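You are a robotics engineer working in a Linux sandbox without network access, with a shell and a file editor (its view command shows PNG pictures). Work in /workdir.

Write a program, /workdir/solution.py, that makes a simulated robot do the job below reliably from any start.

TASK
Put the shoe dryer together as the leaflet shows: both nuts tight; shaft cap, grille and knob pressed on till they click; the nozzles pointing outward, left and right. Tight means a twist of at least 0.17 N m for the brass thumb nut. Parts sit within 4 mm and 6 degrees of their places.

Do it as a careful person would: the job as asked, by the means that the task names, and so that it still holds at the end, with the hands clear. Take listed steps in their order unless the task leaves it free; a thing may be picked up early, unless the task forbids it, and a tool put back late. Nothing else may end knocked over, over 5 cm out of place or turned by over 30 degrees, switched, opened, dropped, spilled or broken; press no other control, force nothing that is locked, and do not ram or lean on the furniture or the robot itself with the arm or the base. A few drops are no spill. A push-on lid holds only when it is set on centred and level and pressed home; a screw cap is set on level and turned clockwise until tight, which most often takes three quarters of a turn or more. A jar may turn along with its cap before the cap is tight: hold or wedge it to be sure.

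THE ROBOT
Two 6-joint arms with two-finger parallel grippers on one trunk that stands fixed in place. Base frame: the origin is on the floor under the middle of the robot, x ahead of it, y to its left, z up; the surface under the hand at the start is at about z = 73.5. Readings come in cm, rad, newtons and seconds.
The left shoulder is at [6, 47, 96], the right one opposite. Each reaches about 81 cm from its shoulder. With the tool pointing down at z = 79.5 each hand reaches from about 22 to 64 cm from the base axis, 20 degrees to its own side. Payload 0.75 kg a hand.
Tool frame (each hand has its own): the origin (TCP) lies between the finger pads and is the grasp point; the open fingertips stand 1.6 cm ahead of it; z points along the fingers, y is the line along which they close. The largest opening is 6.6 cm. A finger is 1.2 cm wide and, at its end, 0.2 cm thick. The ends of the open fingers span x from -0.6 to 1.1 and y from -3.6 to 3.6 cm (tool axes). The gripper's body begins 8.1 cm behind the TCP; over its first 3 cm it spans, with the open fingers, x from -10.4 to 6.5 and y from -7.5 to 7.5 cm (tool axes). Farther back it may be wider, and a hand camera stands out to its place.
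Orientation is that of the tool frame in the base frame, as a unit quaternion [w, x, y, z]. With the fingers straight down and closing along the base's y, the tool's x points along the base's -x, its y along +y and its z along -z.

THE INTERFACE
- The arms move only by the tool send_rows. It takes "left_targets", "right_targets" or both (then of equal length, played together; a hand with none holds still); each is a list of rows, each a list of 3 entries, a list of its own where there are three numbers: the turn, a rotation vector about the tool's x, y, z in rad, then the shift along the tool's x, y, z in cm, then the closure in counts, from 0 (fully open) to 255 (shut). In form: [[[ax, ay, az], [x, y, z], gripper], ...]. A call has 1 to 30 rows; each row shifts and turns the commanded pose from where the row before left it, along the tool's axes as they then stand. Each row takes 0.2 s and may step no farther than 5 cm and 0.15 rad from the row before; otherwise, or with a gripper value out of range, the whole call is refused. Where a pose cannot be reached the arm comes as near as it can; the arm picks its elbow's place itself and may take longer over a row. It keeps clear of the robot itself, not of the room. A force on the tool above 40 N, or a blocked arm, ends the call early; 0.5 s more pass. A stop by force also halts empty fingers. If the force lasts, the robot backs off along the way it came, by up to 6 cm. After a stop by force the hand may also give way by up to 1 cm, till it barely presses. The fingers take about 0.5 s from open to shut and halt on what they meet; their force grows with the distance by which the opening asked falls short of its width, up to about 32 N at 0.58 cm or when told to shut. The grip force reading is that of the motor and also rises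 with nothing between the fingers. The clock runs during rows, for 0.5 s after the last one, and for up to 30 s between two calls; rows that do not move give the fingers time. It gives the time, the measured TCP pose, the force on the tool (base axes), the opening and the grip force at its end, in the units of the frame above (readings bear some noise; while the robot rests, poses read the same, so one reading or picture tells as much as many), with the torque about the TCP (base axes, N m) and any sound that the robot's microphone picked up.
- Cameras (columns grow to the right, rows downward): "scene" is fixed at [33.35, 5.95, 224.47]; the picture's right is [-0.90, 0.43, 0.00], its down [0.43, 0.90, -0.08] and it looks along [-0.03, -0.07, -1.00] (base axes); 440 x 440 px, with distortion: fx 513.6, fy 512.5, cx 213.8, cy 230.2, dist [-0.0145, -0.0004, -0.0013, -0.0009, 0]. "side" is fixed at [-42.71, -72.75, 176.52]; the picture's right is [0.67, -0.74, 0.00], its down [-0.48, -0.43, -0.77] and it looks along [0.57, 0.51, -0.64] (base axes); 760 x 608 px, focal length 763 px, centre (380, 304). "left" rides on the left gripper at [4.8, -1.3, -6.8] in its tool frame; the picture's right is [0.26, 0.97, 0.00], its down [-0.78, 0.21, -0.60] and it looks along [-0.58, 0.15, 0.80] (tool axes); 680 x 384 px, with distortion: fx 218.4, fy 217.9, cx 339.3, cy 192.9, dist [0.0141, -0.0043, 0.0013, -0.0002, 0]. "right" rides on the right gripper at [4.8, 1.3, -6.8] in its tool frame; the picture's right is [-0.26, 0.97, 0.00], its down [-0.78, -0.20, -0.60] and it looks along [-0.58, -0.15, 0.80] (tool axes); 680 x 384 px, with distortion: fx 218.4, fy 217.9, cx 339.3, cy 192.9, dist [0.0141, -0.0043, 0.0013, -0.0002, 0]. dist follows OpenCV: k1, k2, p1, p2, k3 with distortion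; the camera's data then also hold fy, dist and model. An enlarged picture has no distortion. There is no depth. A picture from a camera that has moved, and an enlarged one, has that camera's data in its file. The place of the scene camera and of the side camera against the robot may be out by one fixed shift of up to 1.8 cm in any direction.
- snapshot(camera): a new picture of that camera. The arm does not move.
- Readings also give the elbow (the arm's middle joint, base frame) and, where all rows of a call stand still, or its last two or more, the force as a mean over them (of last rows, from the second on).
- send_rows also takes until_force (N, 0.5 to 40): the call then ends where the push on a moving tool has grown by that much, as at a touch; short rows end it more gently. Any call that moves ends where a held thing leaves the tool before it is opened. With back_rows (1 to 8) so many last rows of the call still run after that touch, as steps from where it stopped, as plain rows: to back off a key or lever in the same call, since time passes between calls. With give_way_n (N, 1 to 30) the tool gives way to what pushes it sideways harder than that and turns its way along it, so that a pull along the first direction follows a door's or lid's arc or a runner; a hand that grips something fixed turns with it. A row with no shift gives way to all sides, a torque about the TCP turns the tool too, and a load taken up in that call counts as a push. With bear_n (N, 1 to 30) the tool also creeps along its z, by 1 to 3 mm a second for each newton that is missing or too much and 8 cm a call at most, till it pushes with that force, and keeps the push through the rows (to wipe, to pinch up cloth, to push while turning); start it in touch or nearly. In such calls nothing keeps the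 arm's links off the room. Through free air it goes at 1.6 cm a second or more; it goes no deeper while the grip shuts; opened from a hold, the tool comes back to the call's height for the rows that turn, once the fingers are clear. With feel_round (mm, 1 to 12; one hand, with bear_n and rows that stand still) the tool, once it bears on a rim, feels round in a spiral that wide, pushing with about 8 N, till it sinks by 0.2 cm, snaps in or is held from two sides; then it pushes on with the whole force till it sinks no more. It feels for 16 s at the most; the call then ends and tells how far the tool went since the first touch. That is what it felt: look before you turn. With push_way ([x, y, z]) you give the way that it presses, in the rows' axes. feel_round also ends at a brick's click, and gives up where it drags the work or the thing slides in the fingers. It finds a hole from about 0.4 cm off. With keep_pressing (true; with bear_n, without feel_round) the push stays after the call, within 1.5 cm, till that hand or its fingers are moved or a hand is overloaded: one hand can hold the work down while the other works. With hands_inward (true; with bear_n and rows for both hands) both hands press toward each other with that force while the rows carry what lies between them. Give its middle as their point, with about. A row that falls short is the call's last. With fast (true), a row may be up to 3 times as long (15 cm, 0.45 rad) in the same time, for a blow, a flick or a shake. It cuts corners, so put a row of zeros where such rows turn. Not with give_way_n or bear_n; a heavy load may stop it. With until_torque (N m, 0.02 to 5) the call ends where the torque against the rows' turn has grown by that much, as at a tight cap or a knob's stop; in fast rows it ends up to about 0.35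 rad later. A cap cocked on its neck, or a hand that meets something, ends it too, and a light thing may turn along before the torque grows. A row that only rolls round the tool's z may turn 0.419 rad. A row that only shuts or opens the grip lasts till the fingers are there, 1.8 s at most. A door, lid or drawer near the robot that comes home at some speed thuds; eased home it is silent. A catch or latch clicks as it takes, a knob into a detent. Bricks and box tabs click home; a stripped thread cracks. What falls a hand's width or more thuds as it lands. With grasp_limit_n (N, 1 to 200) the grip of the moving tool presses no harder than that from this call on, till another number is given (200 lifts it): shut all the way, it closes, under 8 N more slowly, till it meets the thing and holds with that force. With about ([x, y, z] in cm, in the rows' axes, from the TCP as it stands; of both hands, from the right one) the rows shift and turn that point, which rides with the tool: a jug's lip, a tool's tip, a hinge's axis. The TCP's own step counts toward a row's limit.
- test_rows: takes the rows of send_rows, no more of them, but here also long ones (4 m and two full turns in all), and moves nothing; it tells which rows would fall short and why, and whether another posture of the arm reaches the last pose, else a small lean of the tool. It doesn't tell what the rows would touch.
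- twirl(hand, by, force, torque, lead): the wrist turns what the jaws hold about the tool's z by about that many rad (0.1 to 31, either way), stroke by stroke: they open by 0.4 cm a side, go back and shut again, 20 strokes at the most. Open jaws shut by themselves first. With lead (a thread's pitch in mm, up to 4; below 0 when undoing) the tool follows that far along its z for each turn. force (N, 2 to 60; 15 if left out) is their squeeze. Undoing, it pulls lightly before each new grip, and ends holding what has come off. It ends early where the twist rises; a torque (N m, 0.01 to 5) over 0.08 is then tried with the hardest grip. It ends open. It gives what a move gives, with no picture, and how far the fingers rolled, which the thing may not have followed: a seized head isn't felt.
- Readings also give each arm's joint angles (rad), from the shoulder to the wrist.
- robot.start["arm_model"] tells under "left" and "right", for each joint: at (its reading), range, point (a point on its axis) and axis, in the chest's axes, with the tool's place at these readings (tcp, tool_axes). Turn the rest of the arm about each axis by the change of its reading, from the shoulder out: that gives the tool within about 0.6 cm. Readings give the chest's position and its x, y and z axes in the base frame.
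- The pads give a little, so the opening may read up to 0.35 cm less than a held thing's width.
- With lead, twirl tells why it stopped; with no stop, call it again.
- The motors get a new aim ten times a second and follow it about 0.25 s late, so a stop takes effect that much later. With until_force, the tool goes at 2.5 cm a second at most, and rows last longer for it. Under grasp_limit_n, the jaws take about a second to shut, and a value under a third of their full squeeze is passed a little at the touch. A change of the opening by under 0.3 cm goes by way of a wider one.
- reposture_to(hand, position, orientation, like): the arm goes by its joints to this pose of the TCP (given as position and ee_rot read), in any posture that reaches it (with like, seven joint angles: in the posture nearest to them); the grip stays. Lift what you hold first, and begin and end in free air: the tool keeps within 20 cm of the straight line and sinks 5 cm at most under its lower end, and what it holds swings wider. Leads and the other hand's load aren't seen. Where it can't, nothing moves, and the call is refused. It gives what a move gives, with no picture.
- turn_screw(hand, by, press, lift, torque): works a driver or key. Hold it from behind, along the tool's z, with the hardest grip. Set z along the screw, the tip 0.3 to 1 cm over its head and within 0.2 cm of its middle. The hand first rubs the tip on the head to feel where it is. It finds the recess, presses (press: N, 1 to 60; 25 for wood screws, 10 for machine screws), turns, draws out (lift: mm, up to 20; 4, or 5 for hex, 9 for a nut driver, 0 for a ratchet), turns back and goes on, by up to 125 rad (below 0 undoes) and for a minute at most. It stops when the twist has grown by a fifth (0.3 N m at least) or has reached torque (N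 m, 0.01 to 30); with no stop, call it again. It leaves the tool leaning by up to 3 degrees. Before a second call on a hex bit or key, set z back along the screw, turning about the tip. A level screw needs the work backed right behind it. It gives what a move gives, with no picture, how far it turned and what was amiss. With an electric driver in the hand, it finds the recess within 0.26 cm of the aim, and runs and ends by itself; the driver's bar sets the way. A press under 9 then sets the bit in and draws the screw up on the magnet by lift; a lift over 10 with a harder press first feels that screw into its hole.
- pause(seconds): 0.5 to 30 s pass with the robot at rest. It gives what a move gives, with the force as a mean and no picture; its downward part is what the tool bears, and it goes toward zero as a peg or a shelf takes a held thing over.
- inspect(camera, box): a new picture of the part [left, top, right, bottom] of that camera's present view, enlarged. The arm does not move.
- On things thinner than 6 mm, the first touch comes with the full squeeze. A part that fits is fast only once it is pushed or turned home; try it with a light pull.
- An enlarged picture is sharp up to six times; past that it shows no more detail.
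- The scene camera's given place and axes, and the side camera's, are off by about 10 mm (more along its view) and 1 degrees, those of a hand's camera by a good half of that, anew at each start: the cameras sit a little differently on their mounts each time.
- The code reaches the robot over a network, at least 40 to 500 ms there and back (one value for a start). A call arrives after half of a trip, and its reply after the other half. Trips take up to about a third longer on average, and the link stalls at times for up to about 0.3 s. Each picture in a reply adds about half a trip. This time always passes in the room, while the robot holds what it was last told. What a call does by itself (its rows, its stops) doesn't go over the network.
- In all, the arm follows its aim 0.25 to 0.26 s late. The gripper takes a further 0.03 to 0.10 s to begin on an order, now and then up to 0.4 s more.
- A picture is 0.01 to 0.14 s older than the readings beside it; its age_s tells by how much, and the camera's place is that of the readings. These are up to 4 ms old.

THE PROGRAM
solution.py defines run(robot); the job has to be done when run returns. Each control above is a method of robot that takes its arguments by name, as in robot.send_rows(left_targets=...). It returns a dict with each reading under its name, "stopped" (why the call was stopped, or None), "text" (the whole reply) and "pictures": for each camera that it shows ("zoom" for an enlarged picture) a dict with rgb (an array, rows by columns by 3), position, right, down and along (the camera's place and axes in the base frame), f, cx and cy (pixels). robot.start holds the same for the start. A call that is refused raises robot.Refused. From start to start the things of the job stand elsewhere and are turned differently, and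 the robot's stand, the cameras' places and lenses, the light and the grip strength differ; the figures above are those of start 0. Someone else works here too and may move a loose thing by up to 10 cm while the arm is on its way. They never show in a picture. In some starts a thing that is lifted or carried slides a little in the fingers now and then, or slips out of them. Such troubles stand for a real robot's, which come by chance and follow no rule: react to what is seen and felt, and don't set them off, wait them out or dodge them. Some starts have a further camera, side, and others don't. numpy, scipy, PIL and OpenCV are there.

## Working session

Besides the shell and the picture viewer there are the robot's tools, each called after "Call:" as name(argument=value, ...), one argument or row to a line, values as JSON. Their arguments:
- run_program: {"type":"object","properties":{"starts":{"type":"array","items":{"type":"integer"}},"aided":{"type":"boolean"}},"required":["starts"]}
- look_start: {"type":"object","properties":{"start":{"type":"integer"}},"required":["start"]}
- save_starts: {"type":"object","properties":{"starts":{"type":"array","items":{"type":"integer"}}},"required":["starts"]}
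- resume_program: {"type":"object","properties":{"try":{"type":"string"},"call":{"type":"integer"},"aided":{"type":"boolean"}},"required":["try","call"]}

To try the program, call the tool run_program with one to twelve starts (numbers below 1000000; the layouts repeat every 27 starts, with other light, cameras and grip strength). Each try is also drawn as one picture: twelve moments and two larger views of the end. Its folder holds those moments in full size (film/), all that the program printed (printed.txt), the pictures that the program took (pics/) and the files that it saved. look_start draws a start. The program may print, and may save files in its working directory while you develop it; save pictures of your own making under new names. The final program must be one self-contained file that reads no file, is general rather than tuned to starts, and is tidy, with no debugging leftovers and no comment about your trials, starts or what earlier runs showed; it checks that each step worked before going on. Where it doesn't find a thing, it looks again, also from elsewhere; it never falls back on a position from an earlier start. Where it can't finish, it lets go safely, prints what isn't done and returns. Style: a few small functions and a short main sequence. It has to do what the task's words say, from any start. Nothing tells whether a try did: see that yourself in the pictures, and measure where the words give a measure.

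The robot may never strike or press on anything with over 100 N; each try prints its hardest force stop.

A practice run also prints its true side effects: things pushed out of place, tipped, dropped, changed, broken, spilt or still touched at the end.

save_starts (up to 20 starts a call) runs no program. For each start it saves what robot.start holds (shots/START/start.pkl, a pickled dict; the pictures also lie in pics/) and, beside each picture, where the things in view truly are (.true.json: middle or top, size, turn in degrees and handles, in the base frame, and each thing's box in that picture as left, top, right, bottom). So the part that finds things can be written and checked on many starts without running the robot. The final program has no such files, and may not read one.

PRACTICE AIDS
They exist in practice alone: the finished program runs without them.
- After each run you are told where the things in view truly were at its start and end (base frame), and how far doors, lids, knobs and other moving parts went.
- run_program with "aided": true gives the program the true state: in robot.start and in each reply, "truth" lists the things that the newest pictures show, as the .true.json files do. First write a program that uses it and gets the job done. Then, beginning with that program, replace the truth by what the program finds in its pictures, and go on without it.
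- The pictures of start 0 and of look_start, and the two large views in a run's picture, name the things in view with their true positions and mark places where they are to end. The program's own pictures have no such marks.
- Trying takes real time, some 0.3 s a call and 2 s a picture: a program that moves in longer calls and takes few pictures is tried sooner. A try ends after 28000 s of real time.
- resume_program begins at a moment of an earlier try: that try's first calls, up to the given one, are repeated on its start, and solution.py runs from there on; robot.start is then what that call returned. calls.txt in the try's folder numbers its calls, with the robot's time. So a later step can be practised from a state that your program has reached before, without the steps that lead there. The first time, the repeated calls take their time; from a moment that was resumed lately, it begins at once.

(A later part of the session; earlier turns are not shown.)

Call:
run_program(
  starts=[15,16,17,18,19,20,21,22,23,24,25,26],
  aided=true,
)

```text
start 15: the program ran to its end; ended at 84 s after 45 calls; force stops 0; side effects: none; picture: runs/012_start15/film.png
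truly, at the start (base frame, cm): dryer housing middle [50.1, -2.4, 77.5], turned 98.0 degrees; yellow fan wheel middle [34.8, 7.6, 74.6], turned 28.0 degrees; blue filter middle [27.4, 37.8, 76.5], turned 10.0 degrees; green charcoal pot middle [31.1, -6.2, 75.6], turned 133.0 degrees; blue filter middle [28.2, 33.4, 76.5], turned 10.0 degrees; green charcoal pot middle [26.2, 10.9, 75.6], turned -128.0 degrees; dryer lid middle [47.8, 27.9, 74.8], turned 95.0 degrees; long air tube middle [26.1, -43.3, 80.6], turned 133.0 degrees; orange nozzle middle [38.7, -24.0, 77.1], turned 1.0 degrees; long air tube middle [29.0, -15.1, 80.6], turned -36.0 degrees; orange nozzle middle [50.8, -32.3, 77.1], turned 152.0 degrees; short air tube middle [70.5, -21.2, 77.6], turned 66.0 degrees; orange nozzle middle [70.9, -30.1, 77.1], turned 6.0 degrees; short air tube middle [55.0, -23.8, 77.6], turned -100.0 degrees; orange nozzle middle [49.6, -45.9, 77.1], turned -93.0 degrees; red shaft cap middle [25.2, 0.0, 74.2], turned -103.0 degrees
truly, at the end (base frame, cm): dryer housing middle [50.1, -2.4, 77.5], turned 98.0 degrees; yellow fan wheel middle [34.8, 7.6, 74.6], turned 28.0 degrees; blue filter middle [27.4, 37.8, 76.5], turned 10.0 degrees; green charcoal pot middle [31.1, -6.2, 75.6], turned 133.0 degrees; blue filter middle [28.2, 33.4, 76.5], turned 10.0 degrees; green charcoal pot middle [26.2, 10.9, 75.6], turned -128.0 degrees; dryer lid middle [47.8, 27.9, 74.8], turned 95.0 degrees; long air tube middle [26.1, -43.3, 80.6], turned 133.0 degrees; orange nozzle middle [38.7, -24.0, 77.1], turned 1.0 degrees; long air tube middle [29.0, -15.1, 80.6], turned -36.0 degrees; orange nozzle middle [50.8, -32.3, 77.1], turned 152.0 degrees; short air tube middle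 [70.5, -21.2, 77.6], turned 66.0 degrees; orange nozzle middle [70.9, -30.1, 77.1], turned 6.0 degrees; short air tube middle [55.0, -23.8, 77.6], turned -100.0 degrees; orange nozzle middle [49.6, -45.9, 77.1], turned -93.0 degrees; red shaft cap middle [25.2, 0.0, 74.2], turned -103.0 degrees

start 16: the program ran to its end; ended at 72 s after 44 calls; force stops 0; side effects: none; picture: runs/012_start16/film.png
truly, at the start (base frame, cm): dryer housing middle [54.9, 12.3, 77.5], turned -84.0 degrees; yellow fan wheel middle [40.3, 12.8, 74.6], turned 70.0 degrees; blue filter middle [38.4, 47.5, 76.5], turned 16.0 degrees; green charcoal pot middle [42.3, 58.0, 75.6], turned -175.0 degrees; blue filter middle [39.6, 43.2, 76.5], turned 16.0 degrees; green charcoal pot middle [35.8, -2.4, 75.6], turned -20.0 degrees; dryer lid middle [55.0, 45.6, 74.8], turned 84.0 degrees; long air tube middle [72.3, -7.6, 80.6], turned -132.0 degrees; orange nozzle middle [38.7, -13.4, 77.1], turned -1.0 degrees; long air tube middle [49.6, -34.8, 80.6], turned -151.0 degrees; orange nozzle middle [64.6, -23.4, 75.0], turned -64.0 degrees; short air tube middle [42.4, 0.3, 77.6], turned 11.0 degrees; orange nozzle middle [40.3, -22.5, 77.1], turned -124.0 degrees; short air tube middle [62.2, -12.4, 77.6], turned 16.0 degrees; orange nozzle middle [33.2, -25.0, 77.1], turned -89.0 degrees; red shaft cap middle [43.4, 25.2, 74.2], turned 22.0 degrees
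truly, at the end (base frame, cm): dryer housing middle [54.9, 12.3, 77.5], turned -84.0 degrees; yellow fan wheel middle [40.3, 12.8, 74.6], turned 70.0 degrees; blue filter middle [38.4, 47.5, 76.5], turned 16.0 degrees; green charcoal pot middle [42.3, 58.0, 75.6], turned -175.0 degrees; blue filter middle [39.6, 43.2, 76.5], turned 16.0 degrees; green charcoal pot middle [35.8, -2.4, 75.6], turned -20.0 degrees; dryer lid middle [55.0, 45.6, 74.8], turned 84.0 degrees; long air tube middle [72.3, -7.6, 80.6], turned -132.0 degrees; orange nozzle middle [38.7, -13.4, 77.1], turned -1.0 degrees; long air tube middle [49.6, -34.8, 80.6], turned -151.0 degrees; orange nozzle middle [64.6, -23.4, 75.0], turned -64.0 degrees; short air tube middle [42.4, 0.3, 77.6], turned 11.0 degrees; orange nozzle middle [40.3, -22.5, 77.1], turned -124.0 degrees; short air tube middle [62.2, -12.4, 77.6], turned 16.0 degrees; orange nozzle middle [33.2, -25.0, 77.1], turned -89.0 degrees; red shaft cap middle [43.4, 25.2, 74.2], turned 22.0 degrees

start 17: the program ran to its end; ended at 87 s after 45 calls; force stops 0; side effects: none; picture: runs/012_start17/film.png
truly, at the start (base frame, cm): dryer housing middle [44.0, 6.5, 77.5], turned -90.0 degrees; yellow fan wheel middle [25.8, 25.1, 74.6], turned -13.0 degrees; blue filter middle [29.4, 45.2, 76.5], turned -3.0 degrees; green charcoal pot middle [27.8, 33.6, 75.6], turned -158.0 degrees; blue filter middle [29.1, 40.8, 76.5], turned -3.0 degrees; green charcoal pot middle [23.0, 11.9, 75.6], turned -157.0 degrees; dryer lid middle [46.1, 39.6, 74.8], turned -101.0 degrees; long air tube middle [65.0, -13.2, 80.6], turned -33.0 degrees; orange nozzle middle [45.8, -15.0, 77.9], turned 85.0 degrees;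 long air tube middle [69.2, -34.2, 80.6], turned 107.0 degrees; orange nozzle middle [28.6, -10.0, 77.1], turned 28.0 degrees; short air tube middle [60.9, -28.8, 77.6], turned 7.0 degrees; orange nozzle middle [30.0, -19.2, 77.1], turned -170.0 degrees; short air tube middle [30.1, 3.5, 77.6], turned -114.0 degrees; orange nozzle middle [40.9, -38.6, 77.1], turned -14.0 degrees; red shaft cap middle [31.5, 21.2, 74.2], turned -156.0 degrees
truly, at the end (base frame, cm): dryer housing middle [44.0, 6.5, 77.5], turned -90.0 degrees; yellow fan wheel middle [25.8, 25.1, 74.6], turned -13.0 degrees; blue filter middle [29.4, 45.2, 76.5], turned -3.0 degrees; green charcoal pot middle [27.8, 33.6, 75.6], turned -158.0 degrees; blue filter middle [29.1, 40.8, 76.5], turned -3.0 degrees; green charcoal pot middle [23.0, 11.9, 75.6], turned -157.0 degrees; dryer lid middle [46.1, 39.6, 74.8], turned -101.0 degrees; long air tube middle [65.0, -13.2, 80.6], turned -33.0 degrees; orange nozzle middle [45.8, -15.0, 77.9], turned 85.0 degrees; long air tube middle [69.2, -34.2, 80.6], turned 107.0 degrees; orange nozzle middle [28.6, -10.0, 77.1], turned 28.0 degrees; short air tube middle [60.9, -28.8, 77.6], turned 7.0 degrees; orange nozzle middle [30.0, -19.2, 77.1], turned -170.0 degrees; short air tube middle [30.1, 3.5, 77.6], turned -114.0 degrees; orange nozzle middle [40.9, -38.6, 77.1], turned -14.0 degrees; red shaft cap middle [31.5, 21.2, 74.2], turned -156.0 degrees

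start 18: the program ran to its end; ended at 65 s after 44 calls; force stops 0; side effects: none; picture: runs/012_start18/film.png
truly, at the start (base frame, cm): dryer housing middle [53.8, 0.9, 77.5], turned 93.0 degrees; yellow fan wheel middle [29.6, 15.0, 74.6], turned 130.0 degrees; blue filter middle [36.4, 37.8, 76.5], turned -27.0 degrees; green charcoal pot middle [37.2, 3.8, 75.6], turned 16.0 degrees; blue filter middle [34.4, 33.8, 76.5], turned -27.0 degrees; green charcoal pot middle [35.9, -11.9, 75.6], turned 84.0 degrees; dryer lid middle [50.4, 31.9, 74.8], turned -82.0 degrees; long air tube middle [43.9, -45.0, 80.6], turned 70.0 degrees; orange nozzle middle [47.1, -18.0, 77.9], turned 180.0 degrees; long air tube middle [32.9, -22.6, 80.6], turned -110.0 degrees; orange nozzle middle [42.6, -25.8, 77.1], turned 59.0 degrees; short air tube middle [69.0, -34.7, 77.6], turned -78.0 degrees; orange nozzle middle [48.1, -33.9, 77.9], turned 20.0 degrees; short air tube middle [73.8, -21.8, 77.6], turned -120.0 degrees; orange nozzle middle [54.0, -47.5, 77.1], turned 156.0 degrees; red shaft cap middle [33.6, -2.1, 74.2], turned 144.0 degrees
truly, at the end (base frame, cm): dryer housing middle [53.8, 0.9, 77.5], turned 93.0 degrees; yellow fan wheel middle [29.6, 15.0, 74.6], turned 130.0 degrees; blue filter middle [36.4, 37.8, 76.5], turned -27.0 degrees; green charcoal pot middle [37.2, 3.8, 75.6], turned 16.0 degrees; blue filter middle [34.4, 33.8, 76.5], turned -27.0 degrees; green charcoal pot middle [35.9, -11.9, 75.6], turned 84.0 degrees; dryer lid middle [50.4, 31.9, 74.8], turned -82.0 degrees; long air tube middle [43.9, -45.0, 80.6], turned 70.0 degrees; orange nozzle middle [47.1, -18.0, 77.9], turned 180.0 degrees; long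 air tube middle [32.9, -22.6, 80.6], turned -110.0 degrees; orange nozzle middle [42.6, -25.8, 77.1], turned 59.0 degrees; short air tube middle [69.0, -34.7, 77.6], turned -78.0 degrees; orange nozzle middle [48.1, -33.9, 77.9], turned 20.0 degrees; short air tube middle [73.8, -21.8, 77.6], turned -120.0 degrees; orange nozzle middle [54.0, -47.5, 77.1], turned 156.0 degrees; red shaft cap middle [33.6, -2.1, 74.2], turned 144.0 degrees

start 19: the program ran to its end; ended at 69 s after 45 calls; force stops 0; side effects: none; picture: runs/012_start19/film.png
truly, at the start (base frame, cm): dryer housing middle [39.0, 6.5, 77.5], turned -90.0 degrees; yellow fan wheel middle [22.0, 19.4, 74.6], turned 95.0 degrees; blue filter middle [23.8, 40.2, 76.5], turned 3.0 degrees; green charcoal pot middle [22.0, 50.1, 75.6], turned 126.0 degrees; blue filter middle [24.0, 35.8, 76.5], turned 3.0 degrees; green charcoal pot middle [54.5, 6.5, 75.6], turned -73.0 degrees; dryer lid middle [42.3, 38.9, 74.8], turned -71.0 degrees; long air tube middle [50.2, -23.3, 80.6], turned 29.0 degrees; orange nozzle middle [53.0, -17.9, 75.0], turned -11.0 degrees; long air tube middle [21.3, -23.0, 80.6], turned 34.0 degrees; orange nozzle middle [37.3, -18.6, 77.9], turned 176.0 degrees; short air tube middle [28.6, -30.4, 77.6], turned -152.0 degrees; orange nozzle middle [36.8, -25.6, 77.9], turned 176.0 degrees; short air tube middle [56.2, -10.5, 77.6], turned -103.0 degrees; orange nozzle middle [46.2, -39.9, 77.1], turned -20.0 degrees; red shaft cap middle [20.3, -5.8, 74.2], turned 94.0 degrees
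truly, at the end (base frame, cm): dryer housing middle [39.0, 6.5, 77.5], turned -90.0 degrees; yellow fan wheel middle [22.0, 19.4, 74.6], turned 95.0 degrees; blue filter middle [23.8, 40.2, 76.5], turned 3.0 degrees; green charcoal pot middle [22.0, 50.1, 75.6], turned 126.0 degrees; blue filter middle [24.0, 35.8, 76.5], turned 3.0 degrees; green charcoal pot middle [54.5, 6.5, 75.6], turned -73.0 degrees; dryer lid middle [42.3, 38.9, 74.8], turned -71.0 degrees; long air tube middle [50.2, -23.3, 80.6], turned 29.0 degrees; orange nozzle middle [53.0, -17.9, 75.0], turned -11.0 degrees; long air tube middle [21.3, -23.0, 80.6], turned 34.0 degrees; orange nozzle middle [37.3, -18.6, 77.9], turned 176.0 degrees; short air tube middle [28.6, -30.4, 77.6], turned -152.0 degrees; orange nozzle middle [36.8, -25.6, 77.9], turned 176.0 degrees; short air tube middle [56.2, -10.5, 77.6], turned -103.0 degrees; orange nozzle middle [46.2, -39.9, 77.1], turned -20.0 degrees; red shaft cap middle [20.3, -5.8, 74.2], turned 94.0 degrees

start 20: the program ran to its end; ended at 73 s after 44 calls; force stops 0; side effects: none; picture: runs/012_start20/film.png
truly, at the start (base frame, cm): dryer housing middle [43.4, 2.9, 77.5], turned -94.0 degrees; yellow fan wheel middle [27.1, 9.1, 74.6], turned 109.0 degrees; blue filter middle [30.7, 41.9, 76.5], turned -21.0 degrees; green charcoal pot middle [29.6, 19.9, 75.6], turned -119.0 degrees; blue filter middle [29.2, 37.8, 76.5], turned -21.0 degrees; green charcoal pot middle [58.5, 8.2, 75.6], turned 9.0 degrees; dryer lid middle [46.1, 33.0, 74.8], turned -83.0 degrees; long air tube middle [72.6, -24.1, 80.6], turned 107.0 degrees; orange nozzle middle [42.1, -18.0, 77.9], turned -180.0 degrees; long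 air tube middle [64.2, -36.8, 80.6], turned -18.0 degrees; orange nozzle middle [62.1, -20.9, 77.1], turned 119.0 degrees; short air tube middle [26.1, -18.6, 77.6], turned 72.0 degrees; orange nozzle middle [52.0, -36.7, 77.1], turned -15.0 degrees; short air tube middle [56.6, -6.9, 77.6], turned -64.0 degrees; orange nozzle middle [41.4, -45.0, 77.1], turned 7.0 degrees; red shaft cap middle [29.6, -8.3, 74.2], turned 17.0 degrees
truly, at the end (base frame, cm): dryer housing middle [43.4, 2.9, 77.5], turned -94.0 degrees; yellow fan wheel middle [27.1, 9.1, 74.6], turned 109.0 degrees; blue filter middle [30.7, 41.9, 76.5], turned -21.0 degrees; green charcoal pot middle [29.6, 19.9, 75.6], turned -119.0 degrees; blue filter middle [29.2, 37.8, 76.5], turned -21.0 degrees; green charcoal pot middle [58.5, 8.2, 75.6], turned 9.0 degrees; dryer lid middle [46.1, 33.0, 74.8], turned -83.0 degrees; long air tube middle [72.6, -24.1, 80.6], turned 107.0 degrees; orange nozzle middle [42.1, -18.0, 77.9], turned -180.0 degrees; long air tube middle [64.2, -36.8, 80.6], turned -18.0 degrees; orange nozzle middle [62.1, -20.9, 77.1], turned 119.0 degrees; short air tube middle [26.1, -18.6, 77.6], turned 72.0 degrees; orange nozzle middle [52.0, -36.7, 77.1], turned -15.0 degrees; short air tube middle [56.6, -6.9, 77.6], turned -64.0 degrees; orange nozzle middle [41.4, -45.0, 77.1], turned 7.0 degrees; red shaft cap middle [29.6, -8.3, 74.2], turned 17.0 degrees

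start 21: the program ran to its end; ended at 66 s after 44 calls; force stops 0; side effects: none; picture: runs/012_start21/film.png
truly, at the start (base frame, cm): dryer housing middle [53.9, -2.5, 77.5], turned -89.0 degrees; yellow fan wheel middle [39.3, 9.8, 74.6], turned 88.0 degrees; blue filter middle [37.2, 39.4, 76.5], turned 3.0 degrees; green charcoal pot middle [38.2, 16.5, 75.6], turned 12.0 degrees; blue filter middle [37.4, 35.0, 76.5], turned 3.0 degrees; green charcoal pot middle [30.0, 27.6, 75.6], turned 106.0 degrees; dryer lid middle [51.3, 28.2, 74.8], turned -91.0 degrees; long air tube middle [31.9, -40.4, 80.6], turned 12.0 degrees; orange nozzle middle [55.7, -27.7, 77.1], turned 86.0 degrees; long air tube middle [51.6, -52.7, 80.6], turned 143.0 degrees; orange nozzle middle [46.6, -28.8, 77.9], turned 178.0 degrees; short air tube middle [70.5, -24.7, 77.6], turned 139.0 degrees; orange nozzle middle [56.3, -44.8, 77.1], turned -2.0 degrees; short air tube middle [70.8, -45.6, 77.6], turned -21.0 degrees; orange nozzle middle [34.4, -51.1, 77.1], turned -67.0 degrees; red shaft cap middle [33.9, -12.5, 74.2], turned -47.0 degrees
truly, at the end (base frame, cm): dryer housing middle [53.9, -2.5, 77.5], turned -89.0 degrees; yellow fan wheel middle [39.3, 9.8, 74.6], turned 88.0 degrees; blue filter middle [37.2, 39.4, 76.5], turned 3.0 degrees; green charcoal pot middle [38.2, 16.5, 75.6], turned 12.0 degrees; blue filter middle [37.4, 35.0, 76.5], turned 3.0 degrees; green charcoal pot middle [30.0, 27.6, 75.6], turned 106.0 degrees; dryer lid middle [51.3, 28.2, 74.8], turned -91.0 degrees; long air tube middle [31.9, -40.4, 80.6], turned 12.0 degrees; orange nozzle middle [55.7, -27.7, 77.1], turned 86.0 degrees; long air tube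 middle [51.6, -52.7, 80.6], turned 143.0 degrees; orange nozzle middle [46.6, -28.8, 77.9], turned 178.0 degrees; short air tube middle [70.5, -24.7, 77.6], turned 139.0 degrees; orange nozzle middle [56.3, -44.8, 77.1], turned -2.0 degrees; short air tube middle [70.8, -45.6, 77.6], turned -21.0 degrees; orange nozzle middle [34.4, -51.1, 77.1], turned -67.0 degrees; red shaft cap middle [33.9, -12.5, 74.2], turned -47.0 degrees

start 22: the program ran to its end; ended at 81 s after 45 calls; force stops 0; side effects: none; picture: runs/012_start22/film.png
truly, at the start (base frame, cm): dryer housing middle [46.2, -8.3, 77.5], turned 179.0 degrees; yellow fan wheel middle [26.4, -0.1, 74.6], turned -58.0 degrees; blue filter middle [34.1, 29.5, 76.5], turned 0.0 degrees; green charcoal pot middle [31.5, 14.9, 75.6], turned 148.0 degrees; blue filter middle [34.0, 25.1, 76.5], turned 0.0 degrees; green charcoal pot middle [35.5, 7.2, 75.6], turned -153.0 degrees; dryer lid middle [50.8, 18.3, 74.8], turned -89.0 degrees; long air tube middle [52.2, -62.0, 80.6], turned 128.0 degrees; orange nozzle middle [36.8, -30.4, 77.1], turned 37.0 degrees; long air tube middle [54.5, -28.3, 80.6], turned 66.0 degrees; orange nozzle middle [50.5, -37.4, 77.1], turned 12.0 degrees; short air tube middle [53.2, -44.3, 77.6], turned -106.0 degrees; orange nozzle middle [33.1, -45.8, 77.1], turned -171.0 degrees; short air tube middle [33.9, -23.2, 77.6], turned -11.0 degrees; orange nozzle middle [31.8, -54.8, 77.1], turned -40.0 degrees; red shaft cap middle [25.3, 8.4, 74.2], turned 59.0 degrees
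truly, at the end (base frame, cm): dryer housing middle [46.2, -8.3, 77.5], turned 179.0 degrees; yellow fan wheel middle [26.4, -0.1, 74.6], turned -58.0 degrees; blue filter middle [34.1, 29.5, 76.5], turned 0.0 degrees; green charcoal pot middle [31.5, 14.9, 75.6], turned 148.0 degrees; blue filter middle [34.0, 25.1, 76.5], turned 0.0 degrees; green charcoal pot middle [35.5, 7.2, 75.6], turned -153.0 degrees; dryer lid middle [50.8, 18.3, 74.8], turned -89.0 degrees; long air tube middle [52.2, -62.0, 80.6], turned 128.0 degrees; orange nozzle middle [36.8, -30.4, 77.1], turned 37.0 degrees; long air tube middle [54.5, -28.3, 80.6], turned 66.0 degrees; orange nozzle middle [50.5, -37.4, 77.1], turned 12.0 degrees; short air tube middle [53.2, -44.3, 77.6], turned -106.0 degrees; orange nozzle middle [33.1, -45.8, 77.1], turned -171.0 degrees; short air tube middle [33.9, -23.2, 77.6], turned -11.0 degrees; orange nozzle middle [31.8, -54.8, 77.1], turned -40.0 degrees; red shaft cap middle [25.3, 8.4, 74.2], turned 59.0 degrees

start 23: the program ran to its end; ended at 68 s after 45 calls; force stops 0; side effects: none; picture: runs/012_start23/film.png
truly, at the start (base frame, cm): dryer housing middle [44.0, 6.5, 77.5], turned -90.0 degrees; yellow fan wheel middle [28.3, 4.6, 74.6], turned -145.0 degrees; blue filter middle [32.9, 35.9, 76.5], turned 25.0 degrees; green charcoal pot middle [36.0, 47.2, 75.6], turned -17.0 degrees; blue filter middle [34.7, 31.9, 76.5], turned 25.0 degrees; green charcoal pot middle [31.5, -3.4, 75.6], turned -172.0 degrees; dryer lid middle [51.8, 36.9, 74.8], turned -100.0 degrees; long air tube middle [52.5, -30.1, 80.6], turned 96.0 degrees; orange nozzle middle [40.1, -12.3, 77.1], turned 32.0 degrees; long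 air tube middle [29.3, -19.8, 80.6], turned -40.0 degrees; orange nozzle middle [42.1, -20.0, 77.9], turned 180.0 degrees; short air tube middle [61.2, -41.4, 77.6], turned -35.0 degrees; orange nozzle middle [28.6, -30.0, 77.1], turned 95.0 degrees; short air tube middle [61.2, -6.4, 77.6], turned -176.0 degrees; orange nozzle middle [33.6, -38.7, 77.1], turned 45.0 degrees; red shaft cap middle [24.3, -5.6, 74.2], turned -17.0 degrees
truly, at the end (base frame, cm): dryer housing middle [44.0, 6.5, 77.5], turned -90.0 degrees; yellow fan wheel middle [28.3, 4.6, 74.6], turned -145.0 degrees; blue filter middle [32.9, 35.9, 76.5], turned 25.0 degrees; green charcoal pot middle [36.0, 47.2, 75.6], turned -17.0 degrees; blue filter middle [34.7, 31.9, 76.5], turned 25.0 degrees; green charcoal pot middle [31.5, -3.4, 75.6], turned -172.0 degrees; dryer lid middle [51.8, 36.9, 74.8], turned -100.0 degrees; long air tube middle [52.5, -30.1, 80.6], turned 96.0 degrees; orange nozzle middle [40.1, -12.3, 77.1], turned 32.0 degrees; long air tube middle [29.3, -19.8, 80.6], turned -40.0 degrees; orange nozzle middle [42.1, -20.0, 77.9], turned 180.0 degrees; short air tube middle [61.2, -41.4, 77.6], turned -35.0 degrees; orange nozzle middle [28.6, -30.0, 77.1], turned 95.0 degrees; short air tube middle [61.2, -6.4, 77.6], turned -176.0 degrees; orange nozzle middle [33.6, -38.7, 77.1], turned 45.0 degrees; red shaft cap middle [24.3, -5.6, 74.2], turned -17.0 degrees

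start 24: the program ran to its end; ended at 65 s after 44 calls; force stops 0; side effects: none; picture: runs/012_start24/film.png
truly, at the start (base frame, cm): dryer housing middle [48.7, -7.0, 77.5], turned -90.0 degrees; yellow fan wheel middle [32.4, 3.8, 74.6], turned 105.0 degrees; blue filter middle [31.1, 28.7, 76.5], turned 30.0 degrees; green charcoal pot middle [34.9, -5.3, 75.6], turned -168.0 degrees; blue filter middle [33.4, 24.8, 76.5], turned 30.0 degrees; green charcoal pot middle [43.0, 36.1, 75.6], turned -49.0 degrees; dryer lid middle [57.3, 25.3, 74.8], turned -81.0 degrees; long air tube middle [38.0, -27.9, 80.6], turned -95.0 degrees; orange nozzle middle [63.4, -19.6, 77.1], turned 75.0 degrees; long air tube middle [32.6, -38.3, 80.6], turned -43.0 degrees; orange nozzle middle [47.5, -32.1, 77.9], turned 171.0 degrees; short air tube middle [35.6, -21.6, 77.6], turned -145.0 degrees; orange nozzle middle [46.4, -39.0, 77.9], turned 171.0 degrees; short air tube middle [76.9, -36.2, 77.6], turned 62.0 degrees; orange nozzle middle [53.9, -56.6, 77.1], turned 30.0 degrees; red shaft cap middle [43.1, 13.9, 74.2], turned -64.0 degrees
truly, at the end (base frame, cm): dryer housing middle [48.7, -7.0, 77.5], turned -90.0 degrees; yellow fan wheel middle [32.4, 3.8, 74.6], turned 105.0 degrees; blue filter middle [31.1, 28.7, 76.5], turned 30.0 degrees; green charcoal pot middle [34.9, -5.3, 75.6], turned -168.0 degrees; blue filter middle [33.4, 24.8, 76.5], turned 30.0 degrees; green charcoal pot middle [43.0, 36.1, 75.6], turned -49.0 degrees; dryer lid middle [57.3, 25.3, 74.8], turned -81.0 degrees; long air tube middle [38.0, -27.9, 80.6], turned -95.0 degrees; orange nozzle middle [63.4, -19.6, 77.1], turned 75.0 degrees;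 long air tube middle [32.6, -38.3, 80.6], turned -43.0 degrees; orange nozzle middle [47.5, -32.1, 77.9], turned 171.0 degrees; short air tube middle [35.6, -21.6, 77.6], turned -145.0 degrees; orange nozzle middle [46.4, -39.0, 77.9], turned 171.0 degrees; short air tube middle [76.9, -36.2, 77.6], turned 62.0 degrees; orange nozzle middle [53.9, -56.6, 77.1], turned 30.0 degrees; red shaft cap middle [43.1, 13.9, 74.2], turned -64.0 degrees

start 25: the program ran to its end; ended at 75 s after 44 calls; force stops 0; side effects: none; picture: runs/012_start25/film.png
truly, at the start (base frame, cm): dryer housing middle [58.9, -9.1, 77.5], turned -87.0 degrees; yellow fan wheel middle [36.9, 6.5, 74.6], turned -141.0 degrees; blue filter middle [47.0, 33.1, 76.5], turned -13.0 degrees; green charcoal pot middle [46.3, 16.4, 75.6], turned 156.0 degrees; blue filter middle [46.0, 28.8, 76.5], turned -13.0 degrees; green charcoal pot middle [38.2, -20.7, 75.6], turned 34.0 degrees; dryer lid middle [60.3, 25.9, 74.8], turned -91.0 degrees; long air tube middle [68.8, -56.6, 80.6], turned -113.0 degrees; orange nozzle middle [40.5, -30.3, 77.1], turned 6.0 degrees; long air tube middle [73.1, -48.2, 80.6], turned -136.0 degrees; orange nozzle middle [68.3, -38.1, 75.0], turned 24.0 degrees; short air tube middle [71.9, -24.4, 77.6], turned 160.0 degrees; orange nozzle middle [44.7, -37.3, 77.1], turned 69.0 degrees; short air tube middle [65.1, -43.9, 77.6], turned 82.0 degrees; orange nozzle middle [41.6, -56.5, 77.1], turned 97.0 degrees; red shaft cap middle [39.9, -6.1, 74.2], turned -147.0 degrees
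truly, at the end (base frame, cm): dryer housing middle [58.9, -9.1, 77.5], turned -87.0 degrees; yellow fan wheel middle [36.9, 6.5, 74.6], turned -141.0 degrees; blue filter middle [47.0, 33.1, 76.5], turned -13.0 degrees; green charcoal pot middle [46.3, 16.4, 75.6], turned 156.0 degrees; blue filter middle [46.0, 28.8, 76.5], turned -13.0 degrees; green charcoal pot middle [38.2, -20.7, 75.6], turned 34.0 degrees; dryer lid middle [60.3, 25.9, 74.8], turned -91.0 degrees; long air tube middle [68.8, -56.6, 80.6], turned -113.0 degrees; orange nozzle middle [40.5, -30.3, 77.1], turned 6.0 degrees; long air tube middle [73.1, -48.2, 80.6], turned -136.0 degrees; orange nozzle middle [68.3, -38.1, 75.0], turned 24.0 degrees; short air tube middle [71.9, -24.4, 77.6], turned 160.0 degrees; orange nozzle middle [44.7, -37.3, 77.1], turned 69.0 degrees; short air tube middle [65.1, -43.9, 77.6], turned 82.0 degrees; orange nozzle middle [41.6, -56.5, 77.1], turned 97.0 degrees; red shaft cap middle [39.9, -6.1, 74.2], turned -147.0 degrees

start 26: the program ran to its end; ended at 66 s after 44 calls; force stops 0; side effects: none; picture: runs/012_start26/film.png
truly, at the start (base frame, cm): dryer housing middle [50.2, -4.3, 77.5], turned -174.0 degrees; yellow fan wheel middle [50.4, 10.8, 74.6], turned 176.0 degrees; blue filter middle [37.0, 30.7, 76.5], turned 26.0 degrees; green charcoal pot middle [58.3, 11.4, 75.6], turned 1.0 degrees; blue filter middle [38.9, 26.8, 76.5], turned 26.0 degrees; green charcoal pot middle [29.9, 27.3, 75.6], turned 74.0 degrees; dryer lid middle [57.7, 34.6, 74.8], turned -104.0 degrees; long air tube middle [46.1, -47.2, 80.6], turned -128.0 degrees; orange nozzle middle [35.5, -19.9, 77.1], turned 164.0 degrees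; long air tube middle [59.8, -43.6, 80.6], turned -12.0 degrees; orange nozzle middle [55.4, -26.9, 77.1], turned 76.0 degrees; short air tube middle [30.9, -3.6, 77.6], turned -131.0 degrees; orange nozzle middle [47.1, -32.0, 77.9], turned 180.0 degrees; short air tube middle [66.6, -18.9, 77.6], turned -179.0 degrees; orange nozzle middle [37.7, -48.7, 75.0], turned -109.0 degrees; red shaft cap middle [38.6, 11.2, 74.2], turned -134.0 degrees
truly, at the end (base frame, cm): dryer housing middle [50.2, -4.3, 77.5], turned -174.0 degrees; yellow fan wheel middle [50.4, 10.8, 74.6], turned 176.0 degrees; blue filter middle [37.0, 30.7, 76.5], turned 26.0 degrees; green charcoal pot middle [58.3, 11.4, 75.6], turned 1.0 degrees; blue filter middle [38.9, 26.8, 76.5], turned 26.0 degrees; green charcoal pot middle [29.9, 27.3, 75.6], turned 74.0 degrees; dryer lid middle [57.7, 34.6, 74.8], turned -104.0 degrees; long air tube middle [46.1, -47.2, 80.6], turned -128.0 degrees; orange nozzle middle [35.5, -19.9, 77.1], turned 164.0 degrees; long air tube middle [59.8, -43.6, 80.6], turned -12.0 degrees; orange nozzle middle [55.4, -26.9, 77.1], turned 76.0 degrees; short air tube middle [30.9, -3.6, 77.6], turned -131.0 degrees; orange nozzle middle [47.1, -32.0, 77.9], turned 180.0 degrees; short air tube middle [66.6, -18.9, 77.6], turned -179.0 degrees; orange nozzle middle [37.7, -48.7, 75.0], turned -109.0 degrees; red shaft cap middle [38.6, 11.2, 74.2], turned -134.0 degrees
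```

```bash
cd /workdir && ls && wc -l src/*.py
```

```text
build.py
cal_models.py
calib.py
dev.py
ex.py
exp
grid.py
hfits.pkl
kcal.pkl
kin.py
mont.py
mounts.pkl
par_h.pkl
par_p.pkl
pics
rect.py
runs
shots
solution.py
src
start0
t1.py
t10.py
t11.py
t12.py
t13.py
t2.log
t2.py
t3.py
t4.py
t5.py
t6.py
t7.py
t8.py
t9.py
truth.py
v
  220 src/a_geom.py
  109 src/b_models.py
  171 src/c_track.py
  124 src/d_chain.py
  127 src/e_arm.py
  751 total
```

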